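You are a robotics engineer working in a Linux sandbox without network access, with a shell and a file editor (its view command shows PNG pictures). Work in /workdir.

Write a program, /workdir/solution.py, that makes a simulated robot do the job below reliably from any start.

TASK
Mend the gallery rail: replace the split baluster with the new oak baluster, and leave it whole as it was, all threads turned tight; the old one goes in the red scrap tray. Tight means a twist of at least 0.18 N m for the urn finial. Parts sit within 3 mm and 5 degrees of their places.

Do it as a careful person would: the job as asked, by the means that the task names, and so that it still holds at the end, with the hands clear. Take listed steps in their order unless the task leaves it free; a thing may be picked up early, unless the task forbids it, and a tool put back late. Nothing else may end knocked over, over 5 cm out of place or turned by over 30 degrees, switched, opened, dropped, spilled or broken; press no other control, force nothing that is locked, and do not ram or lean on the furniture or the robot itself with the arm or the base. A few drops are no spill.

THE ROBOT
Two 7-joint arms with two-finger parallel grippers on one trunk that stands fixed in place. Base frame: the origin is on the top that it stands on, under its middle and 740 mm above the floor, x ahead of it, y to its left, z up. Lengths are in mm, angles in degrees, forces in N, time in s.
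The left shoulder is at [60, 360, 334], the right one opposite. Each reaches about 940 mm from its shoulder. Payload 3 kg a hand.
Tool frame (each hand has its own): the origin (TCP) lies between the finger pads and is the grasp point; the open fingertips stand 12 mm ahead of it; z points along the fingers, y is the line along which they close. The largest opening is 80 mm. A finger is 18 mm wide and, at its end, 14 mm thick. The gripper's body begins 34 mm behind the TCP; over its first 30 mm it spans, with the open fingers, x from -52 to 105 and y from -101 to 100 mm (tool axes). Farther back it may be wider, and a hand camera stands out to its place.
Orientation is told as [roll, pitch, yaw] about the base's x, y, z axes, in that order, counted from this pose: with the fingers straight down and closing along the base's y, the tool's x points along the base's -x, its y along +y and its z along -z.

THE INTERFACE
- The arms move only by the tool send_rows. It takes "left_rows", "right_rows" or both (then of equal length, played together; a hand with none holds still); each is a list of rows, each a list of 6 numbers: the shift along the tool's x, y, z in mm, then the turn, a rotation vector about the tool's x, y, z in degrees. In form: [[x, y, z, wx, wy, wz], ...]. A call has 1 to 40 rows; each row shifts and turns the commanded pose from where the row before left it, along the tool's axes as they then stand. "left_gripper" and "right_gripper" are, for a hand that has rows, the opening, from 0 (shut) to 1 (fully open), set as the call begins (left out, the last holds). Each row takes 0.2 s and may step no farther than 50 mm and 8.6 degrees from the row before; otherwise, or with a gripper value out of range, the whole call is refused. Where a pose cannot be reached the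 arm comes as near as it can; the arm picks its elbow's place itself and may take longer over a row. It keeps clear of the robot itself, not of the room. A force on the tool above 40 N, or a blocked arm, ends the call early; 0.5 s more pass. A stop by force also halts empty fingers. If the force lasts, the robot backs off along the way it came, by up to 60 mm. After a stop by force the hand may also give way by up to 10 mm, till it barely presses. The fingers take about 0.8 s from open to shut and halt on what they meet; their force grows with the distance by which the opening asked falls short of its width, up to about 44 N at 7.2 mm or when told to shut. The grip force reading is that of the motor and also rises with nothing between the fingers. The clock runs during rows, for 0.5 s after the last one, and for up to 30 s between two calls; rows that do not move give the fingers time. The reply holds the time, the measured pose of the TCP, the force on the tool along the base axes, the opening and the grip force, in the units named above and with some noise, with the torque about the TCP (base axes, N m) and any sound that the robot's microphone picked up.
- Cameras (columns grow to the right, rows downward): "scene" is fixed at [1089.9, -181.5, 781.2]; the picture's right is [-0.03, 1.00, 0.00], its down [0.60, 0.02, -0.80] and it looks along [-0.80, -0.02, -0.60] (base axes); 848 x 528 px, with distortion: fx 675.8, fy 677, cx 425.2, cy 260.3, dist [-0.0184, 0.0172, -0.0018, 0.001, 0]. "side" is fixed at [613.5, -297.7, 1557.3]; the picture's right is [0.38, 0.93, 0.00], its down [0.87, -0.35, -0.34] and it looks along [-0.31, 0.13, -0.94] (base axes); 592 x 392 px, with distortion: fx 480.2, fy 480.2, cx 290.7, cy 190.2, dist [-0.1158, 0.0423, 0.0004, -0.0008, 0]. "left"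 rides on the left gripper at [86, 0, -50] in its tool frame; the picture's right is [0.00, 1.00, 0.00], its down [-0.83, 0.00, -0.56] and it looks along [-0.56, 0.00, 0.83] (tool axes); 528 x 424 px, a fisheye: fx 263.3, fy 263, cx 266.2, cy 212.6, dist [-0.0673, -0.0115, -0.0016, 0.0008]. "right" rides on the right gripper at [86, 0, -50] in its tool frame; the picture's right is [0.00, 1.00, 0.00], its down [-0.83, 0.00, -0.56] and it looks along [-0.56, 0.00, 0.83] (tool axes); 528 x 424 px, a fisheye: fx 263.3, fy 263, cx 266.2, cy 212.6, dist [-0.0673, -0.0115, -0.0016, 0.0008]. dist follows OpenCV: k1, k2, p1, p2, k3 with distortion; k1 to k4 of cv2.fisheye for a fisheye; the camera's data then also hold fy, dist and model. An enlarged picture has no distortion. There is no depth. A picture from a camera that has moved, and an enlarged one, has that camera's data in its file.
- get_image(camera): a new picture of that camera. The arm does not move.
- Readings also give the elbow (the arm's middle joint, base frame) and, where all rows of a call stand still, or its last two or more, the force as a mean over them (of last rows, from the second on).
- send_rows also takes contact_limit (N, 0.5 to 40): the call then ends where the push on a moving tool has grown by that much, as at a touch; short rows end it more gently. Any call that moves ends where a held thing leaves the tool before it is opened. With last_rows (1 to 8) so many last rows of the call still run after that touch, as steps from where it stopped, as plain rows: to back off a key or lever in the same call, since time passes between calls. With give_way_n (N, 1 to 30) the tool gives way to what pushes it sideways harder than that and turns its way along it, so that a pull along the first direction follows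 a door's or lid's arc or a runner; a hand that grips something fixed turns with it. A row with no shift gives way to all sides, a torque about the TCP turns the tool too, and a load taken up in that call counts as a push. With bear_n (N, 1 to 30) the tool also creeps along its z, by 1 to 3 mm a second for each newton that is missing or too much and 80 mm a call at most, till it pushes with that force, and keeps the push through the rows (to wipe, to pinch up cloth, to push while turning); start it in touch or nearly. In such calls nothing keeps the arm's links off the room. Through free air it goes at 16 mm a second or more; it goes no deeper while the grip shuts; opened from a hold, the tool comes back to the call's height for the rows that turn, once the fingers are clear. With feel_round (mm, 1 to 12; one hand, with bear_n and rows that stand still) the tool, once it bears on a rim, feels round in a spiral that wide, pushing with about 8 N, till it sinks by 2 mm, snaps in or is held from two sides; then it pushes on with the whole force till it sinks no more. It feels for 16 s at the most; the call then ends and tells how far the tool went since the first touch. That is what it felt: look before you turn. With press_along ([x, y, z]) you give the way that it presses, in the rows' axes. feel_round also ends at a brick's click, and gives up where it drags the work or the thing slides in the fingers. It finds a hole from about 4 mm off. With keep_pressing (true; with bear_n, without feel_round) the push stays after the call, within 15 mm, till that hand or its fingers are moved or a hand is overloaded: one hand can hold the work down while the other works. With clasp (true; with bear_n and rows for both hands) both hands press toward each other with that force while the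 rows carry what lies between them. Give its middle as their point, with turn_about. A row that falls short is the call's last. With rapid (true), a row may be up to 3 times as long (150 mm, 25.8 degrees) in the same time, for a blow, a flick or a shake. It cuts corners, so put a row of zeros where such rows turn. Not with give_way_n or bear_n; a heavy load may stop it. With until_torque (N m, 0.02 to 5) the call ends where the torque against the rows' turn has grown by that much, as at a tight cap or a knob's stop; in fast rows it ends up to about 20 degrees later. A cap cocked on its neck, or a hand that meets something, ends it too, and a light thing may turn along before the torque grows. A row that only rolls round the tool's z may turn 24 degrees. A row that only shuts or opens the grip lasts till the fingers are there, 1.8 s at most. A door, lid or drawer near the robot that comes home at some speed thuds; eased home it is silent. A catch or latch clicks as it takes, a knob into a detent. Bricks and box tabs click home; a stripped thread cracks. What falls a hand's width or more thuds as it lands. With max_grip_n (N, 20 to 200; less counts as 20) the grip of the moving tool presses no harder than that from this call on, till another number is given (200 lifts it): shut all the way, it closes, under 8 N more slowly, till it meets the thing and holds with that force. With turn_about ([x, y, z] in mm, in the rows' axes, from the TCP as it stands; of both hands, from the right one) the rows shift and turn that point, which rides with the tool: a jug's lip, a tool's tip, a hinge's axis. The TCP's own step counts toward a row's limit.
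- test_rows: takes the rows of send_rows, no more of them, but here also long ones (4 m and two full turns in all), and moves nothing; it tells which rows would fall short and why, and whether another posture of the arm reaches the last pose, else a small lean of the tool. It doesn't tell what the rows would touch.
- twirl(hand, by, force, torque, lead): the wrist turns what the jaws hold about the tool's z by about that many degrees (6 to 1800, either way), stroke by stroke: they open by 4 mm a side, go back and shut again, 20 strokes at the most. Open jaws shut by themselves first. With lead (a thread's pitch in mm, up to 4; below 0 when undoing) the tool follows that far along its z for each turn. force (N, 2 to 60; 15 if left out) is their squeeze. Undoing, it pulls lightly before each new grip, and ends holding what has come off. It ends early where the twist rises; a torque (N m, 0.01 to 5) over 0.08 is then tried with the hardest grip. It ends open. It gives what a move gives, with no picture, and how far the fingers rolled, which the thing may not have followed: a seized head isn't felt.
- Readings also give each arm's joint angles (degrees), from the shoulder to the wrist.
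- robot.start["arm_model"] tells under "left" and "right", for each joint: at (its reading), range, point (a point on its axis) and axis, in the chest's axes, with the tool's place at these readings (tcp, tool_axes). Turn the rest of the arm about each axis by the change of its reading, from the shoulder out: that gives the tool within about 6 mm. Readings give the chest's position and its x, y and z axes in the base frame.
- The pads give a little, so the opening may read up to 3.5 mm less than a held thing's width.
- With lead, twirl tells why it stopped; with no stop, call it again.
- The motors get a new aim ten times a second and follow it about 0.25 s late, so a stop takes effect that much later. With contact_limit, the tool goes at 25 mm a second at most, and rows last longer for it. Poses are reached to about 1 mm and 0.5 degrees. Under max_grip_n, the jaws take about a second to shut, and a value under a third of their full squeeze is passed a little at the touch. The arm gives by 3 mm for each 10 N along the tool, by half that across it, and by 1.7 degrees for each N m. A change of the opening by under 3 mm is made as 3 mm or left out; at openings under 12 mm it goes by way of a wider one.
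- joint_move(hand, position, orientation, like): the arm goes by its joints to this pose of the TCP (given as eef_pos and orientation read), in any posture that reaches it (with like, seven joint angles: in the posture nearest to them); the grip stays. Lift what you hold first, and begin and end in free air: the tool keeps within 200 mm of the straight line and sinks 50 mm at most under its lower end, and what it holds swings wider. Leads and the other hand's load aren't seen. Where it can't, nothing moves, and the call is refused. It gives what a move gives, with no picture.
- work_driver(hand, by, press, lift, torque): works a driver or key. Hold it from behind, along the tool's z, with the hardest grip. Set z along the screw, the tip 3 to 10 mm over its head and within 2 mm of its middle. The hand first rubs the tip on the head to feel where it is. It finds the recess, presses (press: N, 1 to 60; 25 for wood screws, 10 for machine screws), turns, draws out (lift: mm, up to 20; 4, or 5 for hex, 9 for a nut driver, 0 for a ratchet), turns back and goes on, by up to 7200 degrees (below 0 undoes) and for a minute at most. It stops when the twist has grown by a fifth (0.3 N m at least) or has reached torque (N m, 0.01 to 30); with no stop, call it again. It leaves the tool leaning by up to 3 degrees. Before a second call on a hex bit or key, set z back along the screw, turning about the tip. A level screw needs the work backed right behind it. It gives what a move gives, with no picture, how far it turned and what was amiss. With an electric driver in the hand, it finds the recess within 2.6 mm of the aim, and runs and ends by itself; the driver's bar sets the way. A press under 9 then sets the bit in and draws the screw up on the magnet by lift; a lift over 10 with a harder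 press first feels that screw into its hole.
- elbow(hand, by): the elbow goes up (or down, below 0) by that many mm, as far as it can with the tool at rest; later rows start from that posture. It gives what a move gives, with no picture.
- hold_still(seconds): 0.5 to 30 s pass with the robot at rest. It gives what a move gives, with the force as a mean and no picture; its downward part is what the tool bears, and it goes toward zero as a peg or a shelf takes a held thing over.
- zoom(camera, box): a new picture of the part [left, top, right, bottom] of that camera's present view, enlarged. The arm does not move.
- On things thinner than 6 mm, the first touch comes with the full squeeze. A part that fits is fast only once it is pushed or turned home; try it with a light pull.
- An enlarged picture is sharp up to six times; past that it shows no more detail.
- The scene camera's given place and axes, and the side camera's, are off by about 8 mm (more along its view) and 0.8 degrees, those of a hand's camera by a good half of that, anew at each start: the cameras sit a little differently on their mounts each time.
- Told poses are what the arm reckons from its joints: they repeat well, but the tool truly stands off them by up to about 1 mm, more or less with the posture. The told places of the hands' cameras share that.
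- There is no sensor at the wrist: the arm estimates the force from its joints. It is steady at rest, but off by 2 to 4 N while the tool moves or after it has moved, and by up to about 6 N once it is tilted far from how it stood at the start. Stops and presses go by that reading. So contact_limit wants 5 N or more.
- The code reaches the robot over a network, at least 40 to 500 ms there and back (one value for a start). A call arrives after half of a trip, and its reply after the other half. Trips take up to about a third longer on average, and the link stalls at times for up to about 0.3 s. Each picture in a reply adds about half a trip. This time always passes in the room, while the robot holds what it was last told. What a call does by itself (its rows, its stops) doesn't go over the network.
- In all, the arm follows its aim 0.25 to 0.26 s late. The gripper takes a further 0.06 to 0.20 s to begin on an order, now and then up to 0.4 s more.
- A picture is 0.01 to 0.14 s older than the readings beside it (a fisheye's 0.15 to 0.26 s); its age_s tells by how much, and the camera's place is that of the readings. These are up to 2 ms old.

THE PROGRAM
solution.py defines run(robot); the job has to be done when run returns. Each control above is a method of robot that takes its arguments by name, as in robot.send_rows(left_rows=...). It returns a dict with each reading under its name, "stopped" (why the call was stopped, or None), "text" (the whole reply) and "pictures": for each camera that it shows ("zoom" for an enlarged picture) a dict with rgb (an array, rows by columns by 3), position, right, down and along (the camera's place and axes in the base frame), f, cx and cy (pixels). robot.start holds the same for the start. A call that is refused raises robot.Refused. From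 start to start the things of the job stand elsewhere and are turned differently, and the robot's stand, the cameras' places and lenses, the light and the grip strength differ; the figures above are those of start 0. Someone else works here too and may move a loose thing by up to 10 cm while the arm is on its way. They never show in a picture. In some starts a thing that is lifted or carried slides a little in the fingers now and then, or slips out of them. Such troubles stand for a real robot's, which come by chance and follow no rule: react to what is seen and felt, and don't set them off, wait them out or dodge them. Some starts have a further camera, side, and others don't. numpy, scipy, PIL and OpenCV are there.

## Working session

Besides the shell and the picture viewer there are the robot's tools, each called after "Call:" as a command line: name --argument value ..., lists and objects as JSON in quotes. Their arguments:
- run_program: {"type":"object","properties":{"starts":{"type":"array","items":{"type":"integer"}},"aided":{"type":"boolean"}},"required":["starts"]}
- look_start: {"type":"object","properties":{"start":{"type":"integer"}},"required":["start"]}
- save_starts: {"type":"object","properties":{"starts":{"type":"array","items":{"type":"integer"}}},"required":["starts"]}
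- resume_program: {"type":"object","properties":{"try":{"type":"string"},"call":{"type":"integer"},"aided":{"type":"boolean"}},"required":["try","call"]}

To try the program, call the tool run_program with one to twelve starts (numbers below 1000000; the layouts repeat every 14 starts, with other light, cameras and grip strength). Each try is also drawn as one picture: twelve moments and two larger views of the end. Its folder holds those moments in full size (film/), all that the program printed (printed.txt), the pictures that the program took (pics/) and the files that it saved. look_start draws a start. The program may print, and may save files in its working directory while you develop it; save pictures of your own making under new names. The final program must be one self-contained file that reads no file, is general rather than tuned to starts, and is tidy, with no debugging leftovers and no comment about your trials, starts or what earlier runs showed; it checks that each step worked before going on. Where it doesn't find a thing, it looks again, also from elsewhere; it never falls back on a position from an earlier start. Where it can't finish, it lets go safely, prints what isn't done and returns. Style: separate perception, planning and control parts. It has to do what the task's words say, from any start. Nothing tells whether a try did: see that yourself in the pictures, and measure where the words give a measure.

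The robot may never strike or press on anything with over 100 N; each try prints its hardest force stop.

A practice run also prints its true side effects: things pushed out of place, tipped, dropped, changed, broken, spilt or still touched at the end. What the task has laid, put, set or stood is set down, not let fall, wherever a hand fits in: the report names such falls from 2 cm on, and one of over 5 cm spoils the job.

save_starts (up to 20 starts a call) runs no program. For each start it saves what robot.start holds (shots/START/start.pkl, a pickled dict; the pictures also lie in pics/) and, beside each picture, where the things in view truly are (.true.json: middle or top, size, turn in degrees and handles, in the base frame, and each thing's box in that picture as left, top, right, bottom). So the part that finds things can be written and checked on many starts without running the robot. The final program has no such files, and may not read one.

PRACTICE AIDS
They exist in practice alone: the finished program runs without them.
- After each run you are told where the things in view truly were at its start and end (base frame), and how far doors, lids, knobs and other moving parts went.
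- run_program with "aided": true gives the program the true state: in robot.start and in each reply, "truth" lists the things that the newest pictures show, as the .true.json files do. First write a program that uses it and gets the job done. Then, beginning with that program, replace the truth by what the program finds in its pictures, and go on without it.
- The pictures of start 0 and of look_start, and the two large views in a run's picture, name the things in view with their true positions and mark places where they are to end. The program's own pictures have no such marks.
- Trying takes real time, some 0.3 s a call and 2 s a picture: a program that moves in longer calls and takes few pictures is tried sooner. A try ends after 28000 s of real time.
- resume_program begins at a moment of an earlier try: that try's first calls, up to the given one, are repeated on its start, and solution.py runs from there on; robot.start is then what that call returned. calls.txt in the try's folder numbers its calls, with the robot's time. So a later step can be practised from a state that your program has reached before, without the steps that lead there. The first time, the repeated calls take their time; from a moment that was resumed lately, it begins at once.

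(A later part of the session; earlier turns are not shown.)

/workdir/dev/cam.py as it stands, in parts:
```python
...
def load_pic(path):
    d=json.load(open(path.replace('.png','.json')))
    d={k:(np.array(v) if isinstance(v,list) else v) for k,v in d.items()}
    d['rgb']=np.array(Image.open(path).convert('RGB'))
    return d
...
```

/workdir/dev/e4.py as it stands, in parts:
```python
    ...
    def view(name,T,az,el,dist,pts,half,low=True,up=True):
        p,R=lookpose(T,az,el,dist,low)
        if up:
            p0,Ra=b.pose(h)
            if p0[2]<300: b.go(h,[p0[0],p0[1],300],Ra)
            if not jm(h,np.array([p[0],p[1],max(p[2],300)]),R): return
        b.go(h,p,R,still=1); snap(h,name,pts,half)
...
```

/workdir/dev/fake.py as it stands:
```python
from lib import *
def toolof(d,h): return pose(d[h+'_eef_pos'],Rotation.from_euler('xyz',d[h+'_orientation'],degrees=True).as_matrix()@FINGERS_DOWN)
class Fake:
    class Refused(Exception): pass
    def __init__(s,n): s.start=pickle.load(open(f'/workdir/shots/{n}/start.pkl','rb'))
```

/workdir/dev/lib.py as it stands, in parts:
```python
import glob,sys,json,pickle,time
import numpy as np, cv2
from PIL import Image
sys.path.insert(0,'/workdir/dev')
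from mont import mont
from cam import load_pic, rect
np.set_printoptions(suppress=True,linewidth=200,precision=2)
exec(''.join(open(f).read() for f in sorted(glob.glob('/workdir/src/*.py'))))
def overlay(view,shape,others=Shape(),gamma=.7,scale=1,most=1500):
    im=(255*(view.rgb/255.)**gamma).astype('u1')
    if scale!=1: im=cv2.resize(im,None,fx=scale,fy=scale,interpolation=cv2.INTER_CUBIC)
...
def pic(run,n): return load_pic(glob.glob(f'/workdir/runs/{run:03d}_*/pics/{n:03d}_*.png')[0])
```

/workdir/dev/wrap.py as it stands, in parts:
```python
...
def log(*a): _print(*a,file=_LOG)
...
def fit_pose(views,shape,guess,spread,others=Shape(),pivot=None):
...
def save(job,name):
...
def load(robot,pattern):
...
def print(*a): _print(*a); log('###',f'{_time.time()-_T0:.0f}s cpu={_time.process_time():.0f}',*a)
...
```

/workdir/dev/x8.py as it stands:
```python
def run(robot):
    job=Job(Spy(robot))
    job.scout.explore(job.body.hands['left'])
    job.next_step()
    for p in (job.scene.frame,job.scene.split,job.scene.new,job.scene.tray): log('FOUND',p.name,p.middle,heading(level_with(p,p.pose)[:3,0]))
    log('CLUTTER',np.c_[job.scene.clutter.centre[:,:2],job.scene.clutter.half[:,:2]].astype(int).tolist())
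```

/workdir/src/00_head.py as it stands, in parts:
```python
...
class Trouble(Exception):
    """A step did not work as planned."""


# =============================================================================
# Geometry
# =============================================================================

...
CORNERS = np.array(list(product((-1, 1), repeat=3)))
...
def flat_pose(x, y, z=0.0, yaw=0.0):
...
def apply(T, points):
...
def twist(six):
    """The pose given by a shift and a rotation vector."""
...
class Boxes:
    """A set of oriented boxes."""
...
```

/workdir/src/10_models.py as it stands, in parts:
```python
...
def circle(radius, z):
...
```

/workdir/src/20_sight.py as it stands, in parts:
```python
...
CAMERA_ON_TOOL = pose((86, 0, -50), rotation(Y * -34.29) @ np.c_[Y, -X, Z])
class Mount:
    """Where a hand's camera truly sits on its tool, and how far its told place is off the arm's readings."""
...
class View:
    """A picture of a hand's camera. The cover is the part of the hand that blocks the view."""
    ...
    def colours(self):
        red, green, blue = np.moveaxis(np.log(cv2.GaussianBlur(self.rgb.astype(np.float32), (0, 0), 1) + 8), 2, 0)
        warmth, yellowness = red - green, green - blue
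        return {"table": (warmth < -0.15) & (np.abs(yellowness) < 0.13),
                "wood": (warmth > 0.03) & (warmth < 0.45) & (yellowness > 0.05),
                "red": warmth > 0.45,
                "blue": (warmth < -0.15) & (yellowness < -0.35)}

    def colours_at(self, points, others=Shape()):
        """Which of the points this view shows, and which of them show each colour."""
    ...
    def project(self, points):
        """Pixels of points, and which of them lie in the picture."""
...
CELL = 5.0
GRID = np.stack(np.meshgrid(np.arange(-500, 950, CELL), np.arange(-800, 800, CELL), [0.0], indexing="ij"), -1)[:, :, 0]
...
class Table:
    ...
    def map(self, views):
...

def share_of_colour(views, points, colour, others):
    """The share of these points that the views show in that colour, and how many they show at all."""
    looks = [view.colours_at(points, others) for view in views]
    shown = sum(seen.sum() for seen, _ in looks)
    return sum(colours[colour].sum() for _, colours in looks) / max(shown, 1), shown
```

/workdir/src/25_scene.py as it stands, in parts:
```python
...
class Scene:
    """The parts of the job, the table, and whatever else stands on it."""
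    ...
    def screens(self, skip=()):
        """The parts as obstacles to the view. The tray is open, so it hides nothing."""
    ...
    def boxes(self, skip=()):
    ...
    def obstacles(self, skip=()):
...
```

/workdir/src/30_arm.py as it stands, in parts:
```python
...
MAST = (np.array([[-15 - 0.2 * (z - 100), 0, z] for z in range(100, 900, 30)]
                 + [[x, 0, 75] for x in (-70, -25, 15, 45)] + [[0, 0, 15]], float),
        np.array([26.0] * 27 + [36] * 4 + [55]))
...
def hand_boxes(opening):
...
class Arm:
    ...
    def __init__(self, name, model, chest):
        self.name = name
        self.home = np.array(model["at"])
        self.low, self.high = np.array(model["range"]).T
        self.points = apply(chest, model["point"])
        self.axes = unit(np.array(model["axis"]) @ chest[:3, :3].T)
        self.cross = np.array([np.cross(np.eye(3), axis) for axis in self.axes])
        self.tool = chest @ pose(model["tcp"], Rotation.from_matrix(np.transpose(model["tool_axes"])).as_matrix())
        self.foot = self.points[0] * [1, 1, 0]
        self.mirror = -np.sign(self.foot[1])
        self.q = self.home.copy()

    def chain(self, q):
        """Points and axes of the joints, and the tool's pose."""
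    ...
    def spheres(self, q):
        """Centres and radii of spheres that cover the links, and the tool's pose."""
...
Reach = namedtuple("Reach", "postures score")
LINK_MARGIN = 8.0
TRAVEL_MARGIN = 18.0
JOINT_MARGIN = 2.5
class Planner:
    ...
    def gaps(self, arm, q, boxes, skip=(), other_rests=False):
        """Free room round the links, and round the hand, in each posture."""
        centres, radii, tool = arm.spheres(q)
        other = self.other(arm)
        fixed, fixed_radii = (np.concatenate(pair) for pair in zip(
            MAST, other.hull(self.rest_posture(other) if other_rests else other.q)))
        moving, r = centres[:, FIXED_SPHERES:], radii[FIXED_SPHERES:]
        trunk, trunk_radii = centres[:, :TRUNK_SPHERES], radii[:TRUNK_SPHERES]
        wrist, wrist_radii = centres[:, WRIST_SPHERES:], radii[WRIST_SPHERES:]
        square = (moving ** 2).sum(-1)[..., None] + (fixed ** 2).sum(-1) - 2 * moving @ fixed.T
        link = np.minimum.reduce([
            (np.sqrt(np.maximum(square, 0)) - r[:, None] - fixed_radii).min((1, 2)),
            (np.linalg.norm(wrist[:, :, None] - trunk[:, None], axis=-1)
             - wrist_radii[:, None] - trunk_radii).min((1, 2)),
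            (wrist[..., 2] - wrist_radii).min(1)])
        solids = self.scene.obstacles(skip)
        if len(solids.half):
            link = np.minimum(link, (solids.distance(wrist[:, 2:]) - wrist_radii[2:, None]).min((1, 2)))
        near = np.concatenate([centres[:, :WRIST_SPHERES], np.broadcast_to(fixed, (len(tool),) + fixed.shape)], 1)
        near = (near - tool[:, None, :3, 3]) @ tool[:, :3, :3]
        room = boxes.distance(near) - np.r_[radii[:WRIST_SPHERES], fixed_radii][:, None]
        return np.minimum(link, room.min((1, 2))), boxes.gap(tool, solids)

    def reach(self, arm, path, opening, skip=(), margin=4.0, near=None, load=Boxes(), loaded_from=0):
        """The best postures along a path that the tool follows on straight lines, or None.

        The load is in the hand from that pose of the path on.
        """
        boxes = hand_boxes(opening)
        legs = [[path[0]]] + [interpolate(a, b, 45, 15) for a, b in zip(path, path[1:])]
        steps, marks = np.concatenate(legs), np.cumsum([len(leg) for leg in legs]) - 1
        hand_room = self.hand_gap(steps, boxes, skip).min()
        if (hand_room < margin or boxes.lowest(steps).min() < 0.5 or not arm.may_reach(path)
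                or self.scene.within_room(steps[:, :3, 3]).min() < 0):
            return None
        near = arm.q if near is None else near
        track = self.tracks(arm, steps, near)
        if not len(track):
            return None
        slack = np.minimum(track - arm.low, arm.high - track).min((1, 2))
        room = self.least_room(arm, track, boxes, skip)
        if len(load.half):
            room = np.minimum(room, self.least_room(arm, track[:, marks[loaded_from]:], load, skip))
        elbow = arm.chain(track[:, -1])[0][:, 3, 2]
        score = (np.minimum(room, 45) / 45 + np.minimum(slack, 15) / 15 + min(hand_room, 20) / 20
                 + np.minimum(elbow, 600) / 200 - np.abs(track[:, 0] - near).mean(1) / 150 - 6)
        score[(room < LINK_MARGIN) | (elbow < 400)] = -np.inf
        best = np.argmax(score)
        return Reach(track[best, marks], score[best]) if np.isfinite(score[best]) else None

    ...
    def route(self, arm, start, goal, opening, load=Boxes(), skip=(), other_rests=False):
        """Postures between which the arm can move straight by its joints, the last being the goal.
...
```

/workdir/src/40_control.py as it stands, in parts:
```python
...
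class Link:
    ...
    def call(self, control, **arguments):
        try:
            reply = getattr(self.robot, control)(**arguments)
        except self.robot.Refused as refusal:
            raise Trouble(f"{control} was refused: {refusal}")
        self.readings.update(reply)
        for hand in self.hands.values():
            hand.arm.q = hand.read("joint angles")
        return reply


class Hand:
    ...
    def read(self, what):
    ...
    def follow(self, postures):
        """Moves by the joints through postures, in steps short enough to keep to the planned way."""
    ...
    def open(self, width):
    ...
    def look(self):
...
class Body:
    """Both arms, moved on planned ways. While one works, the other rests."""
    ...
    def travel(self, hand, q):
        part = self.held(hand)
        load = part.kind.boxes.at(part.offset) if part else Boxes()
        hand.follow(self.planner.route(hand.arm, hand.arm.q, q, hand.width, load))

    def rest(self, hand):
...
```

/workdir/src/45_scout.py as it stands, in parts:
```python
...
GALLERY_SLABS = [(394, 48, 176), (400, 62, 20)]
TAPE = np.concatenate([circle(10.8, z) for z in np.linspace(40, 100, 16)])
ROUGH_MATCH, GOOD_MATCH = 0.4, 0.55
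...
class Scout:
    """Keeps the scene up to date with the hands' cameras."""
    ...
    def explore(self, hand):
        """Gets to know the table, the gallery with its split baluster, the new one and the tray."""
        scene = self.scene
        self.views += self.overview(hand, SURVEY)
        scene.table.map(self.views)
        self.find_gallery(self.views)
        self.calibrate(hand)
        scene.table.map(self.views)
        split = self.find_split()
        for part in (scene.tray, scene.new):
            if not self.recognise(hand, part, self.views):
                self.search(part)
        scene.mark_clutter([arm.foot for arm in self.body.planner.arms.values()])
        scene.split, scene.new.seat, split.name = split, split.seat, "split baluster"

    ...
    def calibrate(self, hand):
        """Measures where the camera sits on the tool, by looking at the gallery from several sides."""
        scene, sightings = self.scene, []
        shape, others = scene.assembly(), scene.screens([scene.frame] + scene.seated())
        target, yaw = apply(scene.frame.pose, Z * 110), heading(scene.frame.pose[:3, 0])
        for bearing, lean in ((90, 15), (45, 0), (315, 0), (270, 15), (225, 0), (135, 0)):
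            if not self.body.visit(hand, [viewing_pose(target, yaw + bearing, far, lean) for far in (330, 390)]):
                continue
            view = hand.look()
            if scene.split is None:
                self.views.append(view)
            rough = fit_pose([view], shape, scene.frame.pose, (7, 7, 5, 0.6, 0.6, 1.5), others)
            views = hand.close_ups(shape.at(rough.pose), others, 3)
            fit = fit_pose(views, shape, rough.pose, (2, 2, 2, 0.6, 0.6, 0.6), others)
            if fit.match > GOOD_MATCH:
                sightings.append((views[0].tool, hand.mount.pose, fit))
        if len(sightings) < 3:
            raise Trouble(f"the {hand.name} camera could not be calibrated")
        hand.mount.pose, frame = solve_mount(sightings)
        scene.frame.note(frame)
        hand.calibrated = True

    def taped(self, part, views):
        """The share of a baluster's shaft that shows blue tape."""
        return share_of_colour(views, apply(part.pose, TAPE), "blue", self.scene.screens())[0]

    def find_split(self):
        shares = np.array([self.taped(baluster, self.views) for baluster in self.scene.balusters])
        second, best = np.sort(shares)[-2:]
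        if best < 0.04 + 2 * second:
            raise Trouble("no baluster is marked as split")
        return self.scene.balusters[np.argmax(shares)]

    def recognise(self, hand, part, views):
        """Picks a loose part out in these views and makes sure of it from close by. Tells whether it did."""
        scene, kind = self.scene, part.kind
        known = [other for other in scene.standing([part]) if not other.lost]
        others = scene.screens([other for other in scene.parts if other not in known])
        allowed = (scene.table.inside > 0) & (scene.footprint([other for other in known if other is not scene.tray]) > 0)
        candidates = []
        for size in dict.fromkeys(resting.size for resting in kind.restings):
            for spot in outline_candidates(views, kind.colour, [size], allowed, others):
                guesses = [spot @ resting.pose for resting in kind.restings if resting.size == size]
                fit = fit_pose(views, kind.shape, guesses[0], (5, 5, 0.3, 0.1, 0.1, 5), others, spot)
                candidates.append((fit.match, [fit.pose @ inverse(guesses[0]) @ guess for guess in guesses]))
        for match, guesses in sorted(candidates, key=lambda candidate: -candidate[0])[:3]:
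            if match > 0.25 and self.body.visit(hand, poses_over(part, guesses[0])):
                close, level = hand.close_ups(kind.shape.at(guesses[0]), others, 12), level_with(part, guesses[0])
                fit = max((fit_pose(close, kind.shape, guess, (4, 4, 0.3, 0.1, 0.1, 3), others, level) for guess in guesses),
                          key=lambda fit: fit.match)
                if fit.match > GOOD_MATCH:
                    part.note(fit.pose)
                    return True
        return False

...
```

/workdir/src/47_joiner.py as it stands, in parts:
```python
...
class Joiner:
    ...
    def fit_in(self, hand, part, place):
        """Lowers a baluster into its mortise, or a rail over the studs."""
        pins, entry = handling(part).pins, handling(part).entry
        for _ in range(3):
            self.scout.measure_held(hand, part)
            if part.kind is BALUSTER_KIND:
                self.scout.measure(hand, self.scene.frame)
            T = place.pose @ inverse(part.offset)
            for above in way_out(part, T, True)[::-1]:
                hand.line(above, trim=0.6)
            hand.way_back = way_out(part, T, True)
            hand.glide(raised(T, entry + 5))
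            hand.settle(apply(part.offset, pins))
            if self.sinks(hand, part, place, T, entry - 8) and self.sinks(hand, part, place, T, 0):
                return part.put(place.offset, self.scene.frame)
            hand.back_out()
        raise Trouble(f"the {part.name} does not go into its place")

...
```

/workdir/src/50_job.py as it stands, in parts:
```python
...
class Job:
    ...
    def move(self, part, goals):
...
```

```bash
cd /workdir && grep -E "fit[0-9]|MOUNT|TROUBLE" runs/019_start0/log.txt | sed 's/ sd=.*//; s/  */ /g' | cut -c1-170; echo; grep -E "joint_move|TROUBLE" runs/019_start2/log.txt | sed -E 's/ F=.* q=/ q=/' | cut -c1-400; ls runs/019_start0/pics | grep left.png
```

```text
 fit1 find_gallery d=[-4.37 1.3 -7.25 -0.08 -0.08 1.36] at=[145.53 -85.9 -7.25] yaw=29.36 m=0.66 n=290
 fit2 find_gallery d=[-0.17 0.09 -5.25 0.12 -0.14 1.37] at=[149.81 -85. -5.25] yaw=29.37 m=0.62 n=576
 fit3 find_gallery d=[-0.29 -1.66 -4.51 0.07 0.12 1.48] at=[150.52 -86.61 -4.51] yaw=29.48 m=0.57 n=540
 fit4 find_gallery d=[-0.37 1.48 -3.5 0.06 -0.4 1.47] at=[148.98 -83.87 -3.5 ] yaw=29.47 m=0.57 n=395
 fit5 find_gallery d=[-19.96 1.99 -1.53 0. 1.07 1.72] at=[161.44 -77.62 -1.53] yaw=29.72 m=0.52 n=288
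 fit6 find_gallery d=[ 3.45 1.06 -3.16 0.31 0.39 1.71] at=[182.54 -67.45 -3.16] yaw=29.71 m=0.38 n=580
 fit7 find_gallery d=[-3.47 -1.08 -1.94 0.27 -0.33 1.22] at=[177.44 -72.58 -1.94] yaw=29.22 m=0.41 n=519
 fit8 find_gallery d=[-13.33 7.71 -0.57 1.35 -0.33 0.03] at=[164.61 -69.45 -0.57] yaw=28.02 m=0.39 n=399
 fit9 find_gallery d=[23.61 1.06 -7.61 -0.29 -1.79 1.44] at=[135.35 -92.98 -7.61] yaw=29.44 m=0.51 n=291
 fit10 find_gallery d=[-13.81 -2.32 -1.21 0.34 0.04 1.43] at=[ 103.89 -113.53 -1.21] yaw=29.43 m=0.43 n=585
 fit11 find_gallery d=[-0.59 -1.72 -3.87 0.18 0.03 1.4 ] at=[ 115.29 -106.79 -3.87] yaw=29.40 m=0.36 n=556
 fit12 find_gallery d=[16.78 5.37 4.61 0.24 -0.06 1.14] at=[127.29 -92.38 4.61] yaw=29.13 m=0.37 n=384
 fit13 find_gallery d=[-1.06 -1.83 1.89 -0.6 -0.71 1.25] at=[ 84.92 -122.12 1.89] yaw=29.26 m=0.35 n=273
 fit14 find_gallery d=[-5.63 -2.87 -2.18 0.45 0.09 1.62] at=[ 81.38 -125.18 -2.18] yaw=29.63 m=0.37 n=588
 fit15 find_gallery d=[18.56 -2.44 -4.85 0.08 -0.1 1.4 ] at=[ 102.53 -113.45 -4.85] yaw=29.40 m=0.39 n=552
 fit16 find_gallery d=[17.38 2.53 -1.59 0.54 0.29 1.46] at=[ 99.16 -109.6 -1.59] yaw=29.46 m=0.42 n=378
 fit17 calibrate d=[ 4.01 -0.03 -4.23 -0.11 -0.11 0.06] at=[149.04 -83.97 -4.23] yaw=29.42 m=0.67 n=622
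 fit18 calibrate d=[-0.67 0.59 0.69 0.15 -0. -0.02] at=[148.16 -83.78 -3.54] yaw=29.40 m=0.72 n=1245
 fit19 calibrate d=[ 4.19 -3.73 -4.62 -0.26 0.02 0.1 ] at=[151.01 -87.09 -4.62] yaw=29.46 m=0.56 n=367
 fit20 calibrate d=[-0.09 0.99 0.46 0.11 -0.08 0.02] at=[150.44 -86.28 -4.16] yaw=29.48 m=0.64 n=754
 fit21 calibrate d=[ 1.18 -6.1 -4.64 -0.11 0.17 0.02] at=[149.54 -90.64 -4.64] yaw=29.39 m=0.58 n=391
 fit22 calibrate d=[ 0.75 0.23 0.73 -0.03 -0.05 0.01] at=[150.09 -90.07 -3.92] yaw=29.40 m=0.62 n=775
 fit23 calibrate d=[-0.59 -5.6 -3.61 0.17 0.06 0.08] at=[147.76 -91.08 -3.61] yaw=29.45 m=0.67 n=629
 fit24 calibrate d=[ 0.46 -0.89 0.51 -0.3 0.01 0.01] at=[148.6 -91.63 -3.11] yaw=29.45 m=0.69 n=1244
 fit25 calibrate d=[-0.86 -2.77 -3.75 -0.02 -0.12 0.12] at=[146.14 -88.74 -3.75] yaw=29.49 m=0.56 n=379
 fit26 calibrate d=[-0.1 -0.56 -0.03 0.04 0.14 0.01] at=[146.32 -89.28 -3.78] yaw=29.49 m=0.63 n=773
 fit27 calibrate d=[ 2.11 -0.24 -4.43 0.1 -0.39 -0.06] at=[147.48 -85.08 -4.43] yaw=29.31 m=0.54 n=367
 fit28 calibrate d=[-1.03 -0.18 0.11 -0.09 0.25 0.11] at=[146.67 -85.74 -4.33] yaw=29.42 m=0.66 n=762
 MOUNT [ 0.75 0.54 -4.72 0.01 0.11 0.04] frame [148.38 -87.79 0.08 -0.04 -0.02 29.48]
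 TROUBLE no baluster is marked as split

#1 1s joint_move r  t=2.0 p=[637.7,-200.2,550.9] o=[-1.9,-8.9,26.8] q=[8,3,8,85,-1,83,-11] dq=8
#2 1s joint_move r  t=3.5 p=[506.9,-90.7,697.9] o=[-7.4,-16.8,54.7] q=[30,-8,1,78,0,92,-23] dq=2
#3 1s joint_move r  t=4.8 p=[339.2,-64.8,817.2] o=[-15.9,-22.2,83.6] q=[45,-18,1,70,1,101,-34] dq=2
#4 1s joint_move r  t=6.7 p=[183.4,-126.6,900.2] o=[-27.4,-24.7,113.3] q=[60,-28,0,63,1,110,-46] dq=2
#5 2s joint_move l  t=9.2 p=[587.4,151.5,421.4] o=[0.3,0.1,-65.9] q=[13,1,9,104,0,75,-44] dq=2
#6 3s joint_move l  t=11.6 p=[562.0,179.2,432.5] o=[0.2,0.2,-132.2] q=[13,-5,7,110,1,75,-113] dq=1
#7 3s joint_move l  t=13.9 p=[535.6,206.3,439.3] o=[0.0,0.1,162.1] q=[16,-11,2,116,0,76,-180] dq=3
#10 5s joint_move l  t=16.7 p=[519.1,74.5,444.5] o=[-0.7,-0.3,148.3] q=[23,-4,9,106,0,78,-180] dq=5
#11 5s joint_move l  t=17.8 p=[462.6,-56.3,444.0] o=[-0.7,-0.1,134.0] q=[30,3,17,98,-2,79,-179] dq=10
#12 5s joint_move l  t=19.9 p=[371.9,-172.2,440.0] o=[0.1,-0.2,120.3] q=[50,10,11,89,-2,81,-179] dq=2
#15 6s joint_move l  t=22.0 p=[249.0,-246.6,439.7] o=[-0.1,-0.2,107.5] q=[57,15,18,84,-5,82,-177] dq=6
#16 7s joint_move l  t=23.1 p=[110.4,-291.6,439.4] o=[-0.4,-0.1,94.6] q=[73,18,16,79,-5,84,-177] dq=3
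#19 8s joint_move l  t=25.7 p=[85.9,-101.9,495.0] o=[-3.2,1.4,122.9] q=[74,-18,12,113,0,84,-152] dq=1
#20 9s joint_move l  t=27.5 p=[75.5,83.8,438.9] o=[-0.1,0.2,152.2] q=[79,-53,5,147,4,86,-126] dq=0
#23 17s joint_move r  t=36.5 p=[289.5,-229.3,900.1] o=[-26.9,-24.6,80.9] q=[30,-28,0,62,0,110,-45] dq=0
#24 18s joint_move l  t=37.9 p=[174.3,-4.8,412.0] o=[3.9,-12.4,171.8] q=[78,-31,-10,137,8,76,-120] dq=1
#25 18s joint_move l  t=39.3 p=[324.8,-44.7,336.9] o=[-0.2,-15.3,-161.4] q=[76,-9,-23,127,12,67,-114] dq=3
#30 21s joint_move l  t=42.2 p=[262.9,-106.0,359.7] o=[-0.1,0.0,153.5] q=[82,-8,-15,124,-2,64,-138] dq=1
#35 24s joint_move l  t=46.5 p=[390.8,-111.7,373.7] o=[-6.7,7.4,151.1] q=[63,2,-5,112,-10,64,-147] dq=11
#36 25s joint_move l  t=48.4 p=[528.7,-79.4,389.5] o=[-9.3,10.8,148.8] q=[22,11,26,99,-19,64,-156] dq=0
#37 25s joint_move l  t=49.8 p=[432.2,-153.3,326.8] o=[-5.4,-1.0,132.5] q=[17,22,45,97,-21,71,-160] dq=0
#38 26s joint_move l  t=51.1 p=[334.4,-198.9,320.4] o=[4.4,-7.0,115.8] q=[12,32,63,94,-23,78,-165] dq=0
#39 26s joint_move l  t=52.7 p=[221.1,-180.6,368.1] o=[11.6,-1.2,82.7] q=[-3,46,94,104,-34,84,-178] dq=0
#40 26s joint_move l  t=53.9 p=[191.2,-129.8,359.5] o=[0.0,0.0,63.8] q=[-15,48,108,120,-46,82,-187] dq=0
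#45 32s joint_move l  t=59.5 p=[219.7,-146.7,339.7] o=[-7.6,-0.8,124.5] q=[-11,32,97,116,-38,78,-135] dq=0
#46 32s joint_move l  t=61.5 p=[259.8,-160.4,358.7] o=[-4.7,13.8,-174.7] q=[-7,16,86,112,-31,74,-84] dq=1
#47 33s joint_move l  t=63.9 p=[181.2,-161.6,329.5] o=[13.2,12.1,-105.4] q=[13,4,71,117,-22,70,-14] dq=1
#48 joint_move REFUSED it found no way there; nothing moved {'hand': 'left', 'position': [117.89344683616764, -152.47812353432403, 343.64188240295834], 'orientation': [14.010916440691174, -11.482932999808448, -38.50911163468374], 'like': [31.348856943753255, -7.121799131346963, 56.155258486694144, 121.76429348200787, -12.989023255974033, 65.98656349694426, 55.74107392625753]}
   TROUBLE joint_move was refused: it found no way there; nothing moved
000_left.png
011_left.png
017_left.png
022_left.png
027_left.png
035_left.png
042_left.png
052_left.png
058_left.png
064_left.png
072_left.png
```

```bash
cd /workdir && cat > dev/t16.py <<'E'
from fake import *
f=Fake(2); sc=Scene(); b=Body(f,sc); arm=b.hands['left'].arm; b.hands['right'].arm.q=np.array([30,-28,0,62,0,110,-45.])
sc.clutter=Boxes()
q0=np.array([13,4,71,117,-22,70,-14.]); q1=np.array([31.35,-7.12,56.16,121.76,-12.99,65.99,55.74])
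Q=np.linspace(q0,q1,6)
print(b.planner.gaps(arm,Q,hand_boxes(80))[0])
c,r,t=arm.spheres(Q)
print('mast',(np.linalg.norm(c[:,:,None]-MAST[0],axis=-1)-r[:,None]-MAST[1]).min(2)[-1])
print(arm.low,arm.high)
ims=[]
for n in (35,58):
    p=pic(19,n) if False else load_pic(glob.glob(f'/workdir/runs/019_start0/pics/{n:03d}_left.png')[0]); v=View(p,Mount())
    P=flat_pose(148.4,-87.8,0,29.5)@flat_pose(56,0,19); v.mount.pose=CAMERA_ON_TOOL@twist(np.array([.75,.54,-4.7,0,.11,.04]))
    v.tool=v.tool
    px=v.project(apply(P,Z*53)[None])[0][0]; print(px); u,w=px.astype(int)
    print(v.rgb[w-8:w+8:2,u]); l=np.log(v.rgb[w-8:w+8:2,u]+8.); print(np.c_[l[:,0]-l[:,1],l[:,1]-l[:,2]].T)
    ims.append(cv2.resize(v.rgb[max(w-80,0):w+80,u-100:u+100],None,fx=3,fy=3,interpolation=cv2.INTER_CUBIC))
Image.fromarray(np.hstack(ims)).save('/workdir/dev/view/a.png')
E
cd dev && python3 t16.py
```

```text
[78.21 52.97 31.45 16.24 11.55 11.25]
mast [222.14 255.56 277.04 303.19 330.35 365.45 293.2  225.76 261.79 291.04 310.88 315.82 294.35 280.44 252.11 229.59 192.87 151.61 119.06  69.08  33.36  13.87  21.9   38.12  86.91 122.08 152.76 153.35
 154.33 155.35 156.1 ]
[-164.  -99. -164.    6. -164.  -33. -209.] [164.  99. 164. 174. 164. 179. 119.]
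[223.52 152.47]
[[ 45  59  97]
 [ 32  63 115]
 [ 40  56  94]
 [ 56  54  58]
 [ 76  63  49]
 [ 89  77  57]
 [ 97  85  65]
 [102  86  63]]
[[-0.23 -0.57 -0.29  0.03  0.17  0.13  0.12  0.16]
 [-0.45 -0.55 -0.47 -0.06  0.22  0.27  0.24  0.28]]
[306.03 155.35]
[[29 42 68]
 [27 46 76]
 [58 60 73]
 [77 67 55]
 [82 69 50]
 [83 69 50]
 [84 71 50]
 [85 73 52]]
[[-0.3  -0.43 -0.03  0.13  0.16  0.17  0.15  0.14]
 [-0.42 -0.44 -0.17  0.17  0.28  0.28  0.31  0.3 ]]
```

View /workdir/dev/view/a.png

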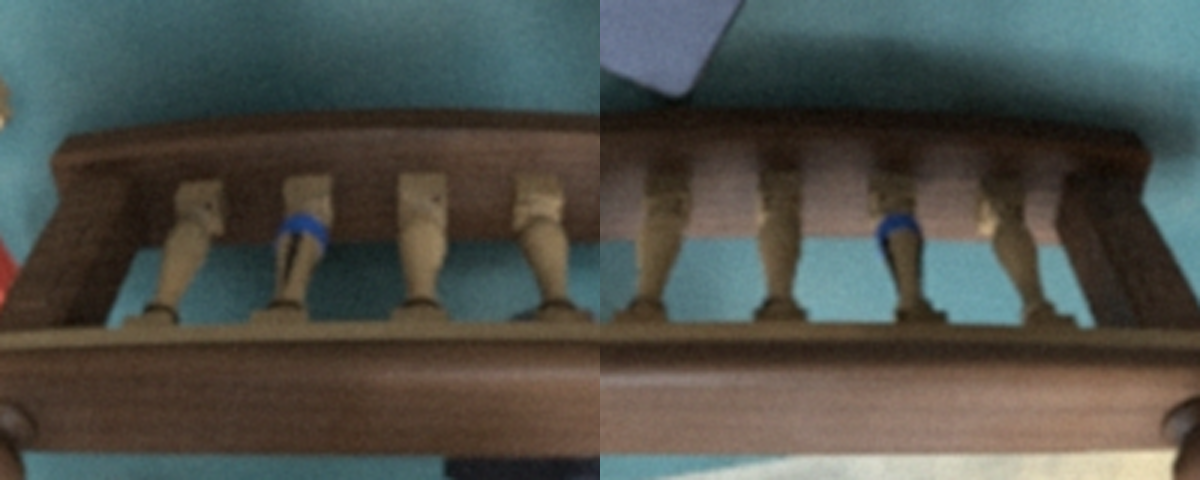

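```bash
cd /workdir && cat > dev/ed.py <<'E'
def sub(f,a,b,n=1):
    f='/workdir/src/'+f if not f.startswith('/') else f
    s=open(f).read(); assert s.count(a)>=1,(f,a); open(f,'w').write(s.replace(a,b) if n==0 else s.replace(a,b,n))
def between(f,a,b,new):
    f='/workdir/src/'+f if not f.startswith('/') else f
    s=open(f).read(); i=s.index(a); j=s.index(b,i) if b else len(s); open(f,'w').write(s[:i]+new+s[j:])
E
cd dev && python3 - <<'E'
from ed import *
between('20_sight.py','def share_of_colour',None,'''def share_of_colour(views, points, colour, others):
    """For each point, the share of the views of it that show that colour there."""
    looks = [view.colours_at(points, others) for view in views]
    return sum(colours[colour] for _, colours in looks) / np.maximum(sum(seen for seen, _ in looks), 2)
''')
sub('20_sight.py','(yellowness < -0.35)','(yellowness < -0.28)')
sub('45_scout.py','TAPE = np.concatenate([circle(10.8, z) for z in np.linspace(40, 100, 16)])','SHAFT = np.outer(np.arange(14, 128, 2), Z)')
sub('45_scout.py','''        self.calibrate(hand)
        scene.table.map(self.views)
        split = self.find_split()
''','''        whole, enlarged = self.calibrate(hand)
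        self.views += whole
        scene.table.map(self.views)
        split = self.find_split(enlarged)
''')
sub('45_scout.py','''        """Measures where the camera sits on the tool, by looking at the gallery from several sides."""
        scene, sightings = self.scene, []''','''        """Measures where the camera sits on the tool, by looking at the gallery from several sides.

        Gives the whole and the enlarged pictures that it took.
        """
        scene, sightings, whole, enlarged = self.scene, [], [], []''')
sub('45_scout.py','''            view = hand.look()
            if scene.split is None:
                self.views.append(view)
            rough = fit_pose([view], shape,''','''            whole.append(hand.look())
            rough = fit_pose(whole[-1:], shape,''')
sub('45_scout.py','''                sightings.append((views[0].tool, hand.mount.pose, fit))
''','''                sightings.append((views[0].tool, hand.mount.pose, fit))
                enlarged += views
''')
between('45_scout.py','        hand.calibrated = True','    def recognise','''        hand.calibrated = True
        return whole, enlarged

    def taped(self, part, views):
        """How plainly a band of blue tape shows on a baluster, from 0 to 1."""
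        shares = share_of_colour(views, apply(part.pose, SHAFT), "blue", self.scene.screens([part]))
        return ndimage.uniform_filter1d(shares, 3).max()

    def find_split(self, views):
        marks = [self.taped(baluster, views) for baluster in self.scene.balusters]
        second, best = sorted(marks)[-2:]
        if best < second + 0.2:
            raise Trouble("no baluster is marked as split")
        return self.scene.balusters[np.argmax(marks)]

''')
sub('30_arm.py','''        self.q = self.home.copy()
''','''        self.q = self.home.copy()
        self.refused = np.zeros((0, 7))
''')
sub('30_arm.py','''        solids = self.scene.obstacles(skip)
''','''        link -= 15 * (np.abs(np.atleast_2d(q)[:, None] - arm.refused)[..., :6].max(2) < 10).sum(1)
        solids = self.scene.obstacles(skip)
''')
sub('30_arm.py','''"""Free room round the links, and round the hand, in each posture."""''','''"""Free room round the links, and round the hand, in each posture. It counts less near a refused one."""''')
sub('30_arm.py','LINK_MARGIN = 8.0\nTRAVEL_MARGIN = 18.0','LINK_MARGIN = 14.0\nTRAVEL_MARGIN = 25.0')
sub('30_arm.py','score[(room < LINK_MARGIN) |','score[(room < max(margin, LINK_MARGIN)) |')
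sub('40_control.py','''        except self.robot.Refused as refusal:
            raise Trouble(f"{control} was refused: {refusal}")''','''        except self.robot.Refused as refusal:
            if "like" in arguments:
                arm = self.hands[arguments["hand"]].arm
                arm.refused = np.r_[arm.refused, [arguments["like"]]]
            raise Refusal(f"{control} was refused: {refusal}")''')
sub('00_head.py','''    """A step did not work as planned."""
''','''    """A step did not work as planned."""


class Refusal(Trouble):
    """The robot would not make a move."""
''')
sub('40_control.py','''        hand.follow(self.planner.route(hand.arm, hand.arm.q, q, hand.width, load))
''','''        for _ in range(3):
            with suppress(Refusal):
                return hand.follow(self.planner.route(hand.arm, hand.arm.q, q, hand.width, load))
        raise Trouble(f"the {hand.name} arm cannot get there")
''')
s=open('/workdir/dev/wrap.py').read()
s+='''_taped=Scout.taped
def _tp(s,part,views):
    r=_taped(s,part,views); log('   TAPE',round(r,2)); return r
Scout.taped=_tp
'''
open('/workdir/dev/wrap.py','w').write(s)
E
cd .. && dev/build.sh dev/x8.py
```

```text
2071 solution.py
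```

Call:
run_program --starts '[0,2]' --aided true

```text
start 0: the program ran to its end; ended at 113 s after 67 calls; force stops 0; side effects: none; picture: runs/020_start0/film.png
truly, at the start (base frame, mm): gallery base rail middle [148.0, -87.0, 95.0], turned 29.0 degrees; oak baluster middle [51.0, -143.0, 90.0], turned 29.0 degrees; oak baluster middle [99.0, -115.0, 90.0], turned 29.0 degrees; oak baluster middle [148.0, -87.0, 90.0], turned 29.0 degrees; oak baluster middle [433.0, -61.0, 11.0], turned 53.0 degrees; oak baluster middle [246.0, -32.0, 90.0], turned 29.0 degrees; mortised sub rail middle [148.0, -87.0, 157.0], turned 29.0 degrees; molded top rail middle [148.0, -87.0, 173.0], turned 29.0 degrees; urn finial middle [2.0, -170.0, 209.0], turned 29.0 degrees; urn finial middle [294.0, -5.0, 209.0], turned 29.0 degrees; split baluster middle [197.0, -60.0, 90.0], turned 29.0 degrees; red scrap tray top [417.0, 106.0, 4.0], turned 45.0 degrees; red scrap tray middle [417.0, 106.0, 15.0], turned 45.0 degrees
truly, at the end (base frame, mm): gallery base rail middle [148.0, -87.0, 95.0], turned 29.0 degrees; oak baluster middle [51.0, -143.0, 90.0], turned 29.0 degrees; oak baluster middle [99.0, -115.0, 90.0], turned 29.0 degrees; oak baluster middle [148.0, -87.0, 90.0], turned 29.0 degrees; oak baluster middle [433.0, -61.0, 11.0], turned 53.0 degrees; oak baluster middle [246.0, -32.0, 90.0], turned 29.0 degrees; mortised sub rail middle [148.0, -87.0, 157.0], turned 29.0 degrees; molded top rail middle [148.0, -87.0, 173.0], turned 29.0 degrees; urn finial middle [2.0, -170.0, 209.0], turned 29.0 degrees; urn finial middle [294.0, -5.0, 209.0], turned 29.0 degrees; split baluster middle [197.0, -60.0, 90.0], turned 29.0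 degrees; red scrap tray top [417.0, 106.0, 4.0], turned 45.0 degrees; red scrap tray middle [417.0, 106.0, 15.0], turned 45.0 degrees

start 2: the program ran to its end; ended at 241 s after 180 calls; force stops 0; side effects: none; picture: runs/020_start2/film.png
truly, at the start (base frame, mm): gallery base rail middle [208.0, -79.0, 95.0], turned 109.0 degrees; oak baluster middle [244.0, -185.0, 90.0], turned 109.0 degrees; oak baluster middle [226.0, -132.0, 90.0], turned 109.0 degrees; oak baluster middle [208.0, -79.0, 90.0], turned 109.0 degrees; oak baluster middle [349.0, 163.0, 11.0], turned 98.0 degrees; oak baluster middle [172.0, 27.0, 90.0], turned 109.0 degrees; mortised sub rail middle [208.0, -79.0, 157.0], turned 109.0 degrees; molded top rail middle [208.0, -79.0, 173.0], turned 109.0 degrees; urn finial middle [262.0, -238.0, 209.0], turned 109.0 degrees; urn finial middle [154.0, 80.0, 209.0], turned 109.0 degrees; split baluster middle [190.0, -26.0, 90.0], turned 109.0 degrees; red scrap tray top [220.0, 270.0, 4.0], turned 90.0 degrees
truly, at the end (base frame, mm): gallery base rail middle [208.0, -79.0, 95.0], turned 109.0 degrees; oak baluster middle [244.0, -185.0, 90.0], turned 109.0 degrees; oak baluster middle [226.0, -132.0, 90.0], turned 109.0 degrees; oak baluster middle [208.0, -79.0, 90.0], turned 109.0 degrees; oak baluster middle [349.0, 163.0, 11.0], turned 98.0 degrees; oak baluster middle [172.0, 27.0, 90.0], turned 109.0 degrees; mortised sub rail middle [208.0, -79.0, 157.0], turned 109.0 degrees; molded top rail middle [208.0, -79.0, 173.0], turned 109.0 degrees; urn finial middle [262.0, -238.0, 209.0], turned 109.0 degrees; urn finial middle [154.0, 80.0, 209.0], turned 109.0 degrees; split baluster middle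 [190.0, -26.0, 90.0], turned 109.0 degrees; red scrap tray top [220.0, 270.0, 4.0], turned 90.0 degrees
```

```bash
cd /workdir && for s in 0 2; do grep -E "recognise|MOUNT|TROUBLE|TAPE|FOUND|CLUTTER|SAVED" runs/020_start$s/log.txt | sed 's/ sd=.*//; s/  */ /g' | cut -c1-200; tail -7 runs/020_start$s/log.txt | head -1 | cut -c1-40; echo; done
```

```text
 MOUNT [ 0.9 0.53 -4.79 -0. 0.07 0.08] frame [148.38 -87.82 0.06 -0.04 -0.01 29.41]
 TAPE 0.0
 TAPE 0.0
 TAPE 0.0
 TAPE 0.5
 TAPE 0.0
 fit29 recognise d=[-1.47 -0.95 -0.73 0. -0.01 -0.39] at=[416.72 104.66 -0.73] yaw=135.61 m=0.57 n=1248
 fit30 recognise d=[ 9. -3.29 -0.17 -0.03 0.01 -3.69] at=[398.47 129.49 -0.17] yaw=44.31 m=0.18 n=1160
 fit31 recognise d=[20.89 -0.89 -0.25 0.01 -0.04 -1.85] at=[459.64 104.93 -0.25] yaw=46.15 m=0.31 n=1082
 fit32 recognise d=[ 0.85 15.22 -0.18 -0. 0. 2.72] at=[428.12 115.45 -0.18] yaw=134.72 m=0.29 n=1196
 fit34 recognise d=[-5.39 -1.14 -0.08 -0. -0.01 -1.17] at=[ 491.61 -105.15 10.92] yaw=117.05 m=0.46 n=674
 fit35 recognise d=[-3.09 -4.73 0.04 -0. -0. 7.8 ] at=[ 520.49 -116.19 11.04] yaw=83.51 m=0.33 n=656
 fit36 recognise d=[-8.94 -1.55 -0.02 -0. -0.01 0.21] at=[467.4 -90. 10.97] yaw=127.06 m=0.32 n=678
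 fit37 recognise d=[ 4.65 -2.61 -0.01 -0. 0. 2.88] at=[ 534.73 -137.86 10.99] yaw=-1.22 m=0.22 n=645
=== SAVED 67 explored
FOUND gallery base [148.35 -87.77 106.86] 29.411884136683113
FOUND split baluster [197.14 -60.27 90.06] 119.35656300671965
FOUND new baluster [433.21 -61.2 10.68] -37.08856073063561
FOUND scrap tray [418.36 106.46 17.02] 134.9317691143475
CLUTTER [[-442, -272, 57, 17], [-417, -227, 82, 22], [-392, -177, 107, 22], [-367, -127, 132, 22], [-340, -77, 160, 22], [-317, -27, 182, 22], [-315, 22, 185, 22], [-332, 72, 167, 22], [-355, 122, 145
   fit39 <genexpr> d=[ 2.09  0.26 -0.25 

 MOUNT [ 0.68 -3.85 3.63 -0.47 -0.29 0.18] frame [209.05 -78.99 0.08 -0.03 -0.01 108.78]
 TAPE 0.0
 TAPE 0.0
 TAPE 0.0
 TAPE 0.5
 TAPE 0.0
 fit29 recognise d=[ 0.14 -1.51 -0.62 -0.02 -0.01 -4.08] at=[220.24 268.51 -0.62] yaw=-0.08 m=0.62 n=1156
 fit30 recognise d=[-4.31 4.54 -0.18 0.02 -0. -0.88] at=[250.62 270.53 -0.18] yaw=91.12 m=0.21 n=1093
 fit31 recognise d=[ 0.85 -0.18 -0.21 -0.02 -0.01 8.32] at=[190.32 270.81 -0.21] yaw=88.32 m=0.20 n=1072
 fit32 recognise d=[ 0.07 -0.28 -0.33 -0.03 -0.01 -4.65] at=[220.09 239.73 -0.33] yaw=-0.65 m=0.35 n=1183
 TROUBLE joint_move was refused: it found no way there; nothing moved
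 fit35 recognise d=[-3.04 1.22 -0.98 -0. -0.01 3.9 ] at=[222.95 268.58 -0.98] yaw=179.90 m=0.59 n=463
 fit36 recognise d=[18.52 3.12 -0.37 0.03 -0.05 -1.07] at=[251.24 298.4 -0.37] yaw=90.93 m=0.28 n=466
 fit37 recognise d=[-14.19 0.96 -0.34 0.03 0.03 2.5 ] at=[253.54 235.85 -0.34] yaw=90.50 m=0.29 n=478
 fit38 recognise d=[18.28 1.56 -0.2 -0.03 -0.02 14.34] at=[194.16 297.87 -0.2 ] yaw=86.34 m=0.27 n=450
 MOUNT [ 2.25 0.27 2.02 0.21 -0.02 -0.38] frame [208.73 -78.58 0.01 0.02 -0.06 108.77]
 fit54 recognise d=[-1.24 0.11 -0.14 0.01 0.01 4.03] at=[221.23 269.8 -0.14] yaw=-179.97 m=0.44 n=462
 fit55 recognise d=[ 7.9 1.1 -0.05 -0. 0.01 4.5 ] at=[242.04 269.46 -0.05] yaw=-179.50 m=0.33 n=465
 fit56 recognise d=[ 5.59 12. 0.03 -0. 0.01 -1.71] at=[257.82 300.16 0.03] yaw=90.29 m=0.21 n=452
 fit57 recognise d=[ 8.73 -0.69 -0.06 -0. 0. -4.79] at=[198.76 269.92 -0.06] yaw=-0.79 m=0.30 n=458
 fit59 recognise d=[ 6.07 2.75 -0.03 0. -0.02 -0.06] at=[280.31 153.76 10.95] yaw=20.11 m=0.60 n=831
 fit60 recognise d=[ 5.8 4.53 -0.03 0. 0. 4.13] at=[310.7 155.38 10.98] yaw=142.44 m=0.30 n=769
 fit61 recognise d=[ 4.62 0.02 -0.01 0. 0.01 0.14] at=[248.8 155.22 11. ] yaw=166.76 m=0.29 n=872
 fit62 recognise d=[-4.08 2.07 -0.01 0. 0. 0.15] at=[209.97 151.65 10.99] yaw=136.30 m=0.20 n=801
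=== SAVED 180 explored
FOUND gallery base [208.7 -78.67 106.81] 108.7673589709134
FOUND split baluster [190.69 -25.63 90.05] -109.82371931379781
FOUND new baluster [349.72 163.52 10.77] 8.126343577783748
FOUND scrap tray [220.42 268.93 17.56] -179.93900440516435
CLUTTER [[-170, -662, 30, 7], [-315, -612, 15, 7], [-175, -627, 30, 22], [-337, -577, 42, 22], [-165, -597, 5, 2], [-365, -527, 65, 22], [-387, -477, 87, 22], [-65, -467, 15, 12], [-440, -445, 25, 5],
   fit64 <genexpr> d=[-0.91  0.06 -0.23 
```

```bash
cd /workdir && cat > dev/st.py <<'E'
from lib import *
import os
class U(pickle.Unpickler):
    def persistent_load(s,k): return globals()[k]
def state(run,start,pat='*explored*'):
    return U(open(sorted(glob.glob(f'/workdir/runs/{run:03d}_start{start}/state_{pat}'))[-1],'rb')).load()
def draw(scene,extra=(),arms=()):
    t=scene.table; im=np.zeros(t.bare.shape+(3,),'u1'); im[t.inside>0]=(90,90,90); im[t.bare]=(60,140,140)
    im=cv2.resize(im,None,fx=2,fy=2,interpolation=cv2.INTER_NEAREST)
    def box(b,col):
        for c,a,h in zip(b.centre,b.axes,b.half):
            k=c+(h*CORNERS)@a.T; cv2.polylines(im,[cv2.convexHull(((k-GRID[0,0])[:,1::-1]/CELL*2).astype(np.int32))],True,col,1)
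    box(scene.clutter,(255,0,255)); box(scene.boxes(),(255,255,0))
    for b in extra: box(b,(255,128,0))
    for y in (-360,0,360): cv2.circle(im,(int((y+800)/CELL*2),int((500+(60 if y else 0))/CELL*2)),int((88 if y else 55)/CELL*2),(255,255,255),1)
    return im
E
cat > dev/t17.py <<'E'
from st import *
ims=[draw(state(20,s).scene) for s in (0,2)]
Image.fromarray(np.hstack(ims)).save('/workdir/dev/view/a.png')
E
cd dev && python3 t17.py; grep -B2 REFUSED ../runs/020_start2/log.txt | sed -E 's/ F=.* q=/ q=/' | cut -c1-420; grep "genexpr" ../runs/020_start[02]/log.txt | sed 's/ sd=.*//; s/  */ /g' | cut -c1-200
```

```text
#84 62s joint_move l  t=112.7 p=[116.8,-146.5,547.0] o=[4.8,-2.4,-163.0] q=[102,-12,-16,101,-2,85,-77] dq=2
#85 63s joint_move l  t=115.0 p=[52.3,-17.6,619.1] o=[6.6,-11.3,-104.8] q=[98,-35,-3,112,-6,90,-9] dq=4
#86 joint_move REFUSED it found no way there; nothing moved {'hand': 'left', 'position': [22.204818760646333, 119.48527035427529, 642.514036452324], 'orientation': [-9.422756852668218, -24.31771605192921, -39.01656758565474], 'like': [103.54429257753978, -58.081910489823564, 4.870653807189475, 124.30633306941202, -14.236178651073724, 94.94795789690521, 62.16115453428941]}
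../runs/020_start0/log.txt: fit33 <genexpr> d=[ 0.09 -2.43 2.75 0.28 0.02 -0.68] at=[418.31 106.41 2.02] yaw=134.93 m=0.67 n=726
../runs/020_start0/log.txt: fit38 <genexpr> d=[ 2.11 0.23 -0.26 0.03 0.02 0.09] at=[ 489.86 -103.97 10.68] yaw=-98.23 m=0.40 n=587
../runs/020_start0/log.txt: fit39 <genexpr> d=[ 2.09 0.26 -0.25 0.04 0.01 0.09] at=[376.58 -18.38 10.67] yaw=-123.07 m=0.69 n=584
../runs/020_start2/log.txt: fit33 <genexpr> d=[ 1.39 0.98 -0.26 0.26 -0.03 0.22] at=[221.64 269.55 -0.88] yaw=0.13 m=0.51 n=723
../runs/020_start2/log.txt: fit34 <genexpr> d=[ 1.36 11.05 0.09 0.01 -0.02 0.72] at=[221.57 250.77 -0.24] yaw=0.07 m=0.24 n=709
../runs/020_start2/log.txt: fit39 <genexpr> d=[ 2.93 0.37 -0.83 -0.14 0.03 0.16] at=[220.03 268.25 -1.81] yaw=-179.94 m=0.51 n=721
../runs/020_start2/log.txt: fit40 <genexpr> d=[ 4.98 1.5 -0.06 0.17 0.01 -0.47] at=[251.96 240.81 -0.4 ] yaw=90.04 m=0.39 n=719
../runs/020_start2/log.txt: fit41 <genexpr> d=[ 0.48 -0.6 -0.08 0.16 0. -0.92] at=[251.79 298.89 -0.45] yaw=90.01 m=0.38 n=723
../runs/020_start2/log.txt: fit58 <genexpr> d=[ 0.8 0.87 2.7 -0.45 0. 0.03] at=[220.43 269.05 2.56] yaw=-179.94 m=0.76 n=726
../runs/020_start2/log.txt: fit63 <genexpr> d=[-0.9 0.08 -0.21 0.02 -0.02 0.19] at=[279.43 153.49 10.72] yaw=34.40 m=0.72 n=582
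../runs/020_start2/log.txt: fit64 <genexpr> d=[-0.91 0.06 -0.23 0.01 -0.02 0.2 ] at=[420.01 173.55 10.79] yaw=26.61 m=0.38 n=585
```

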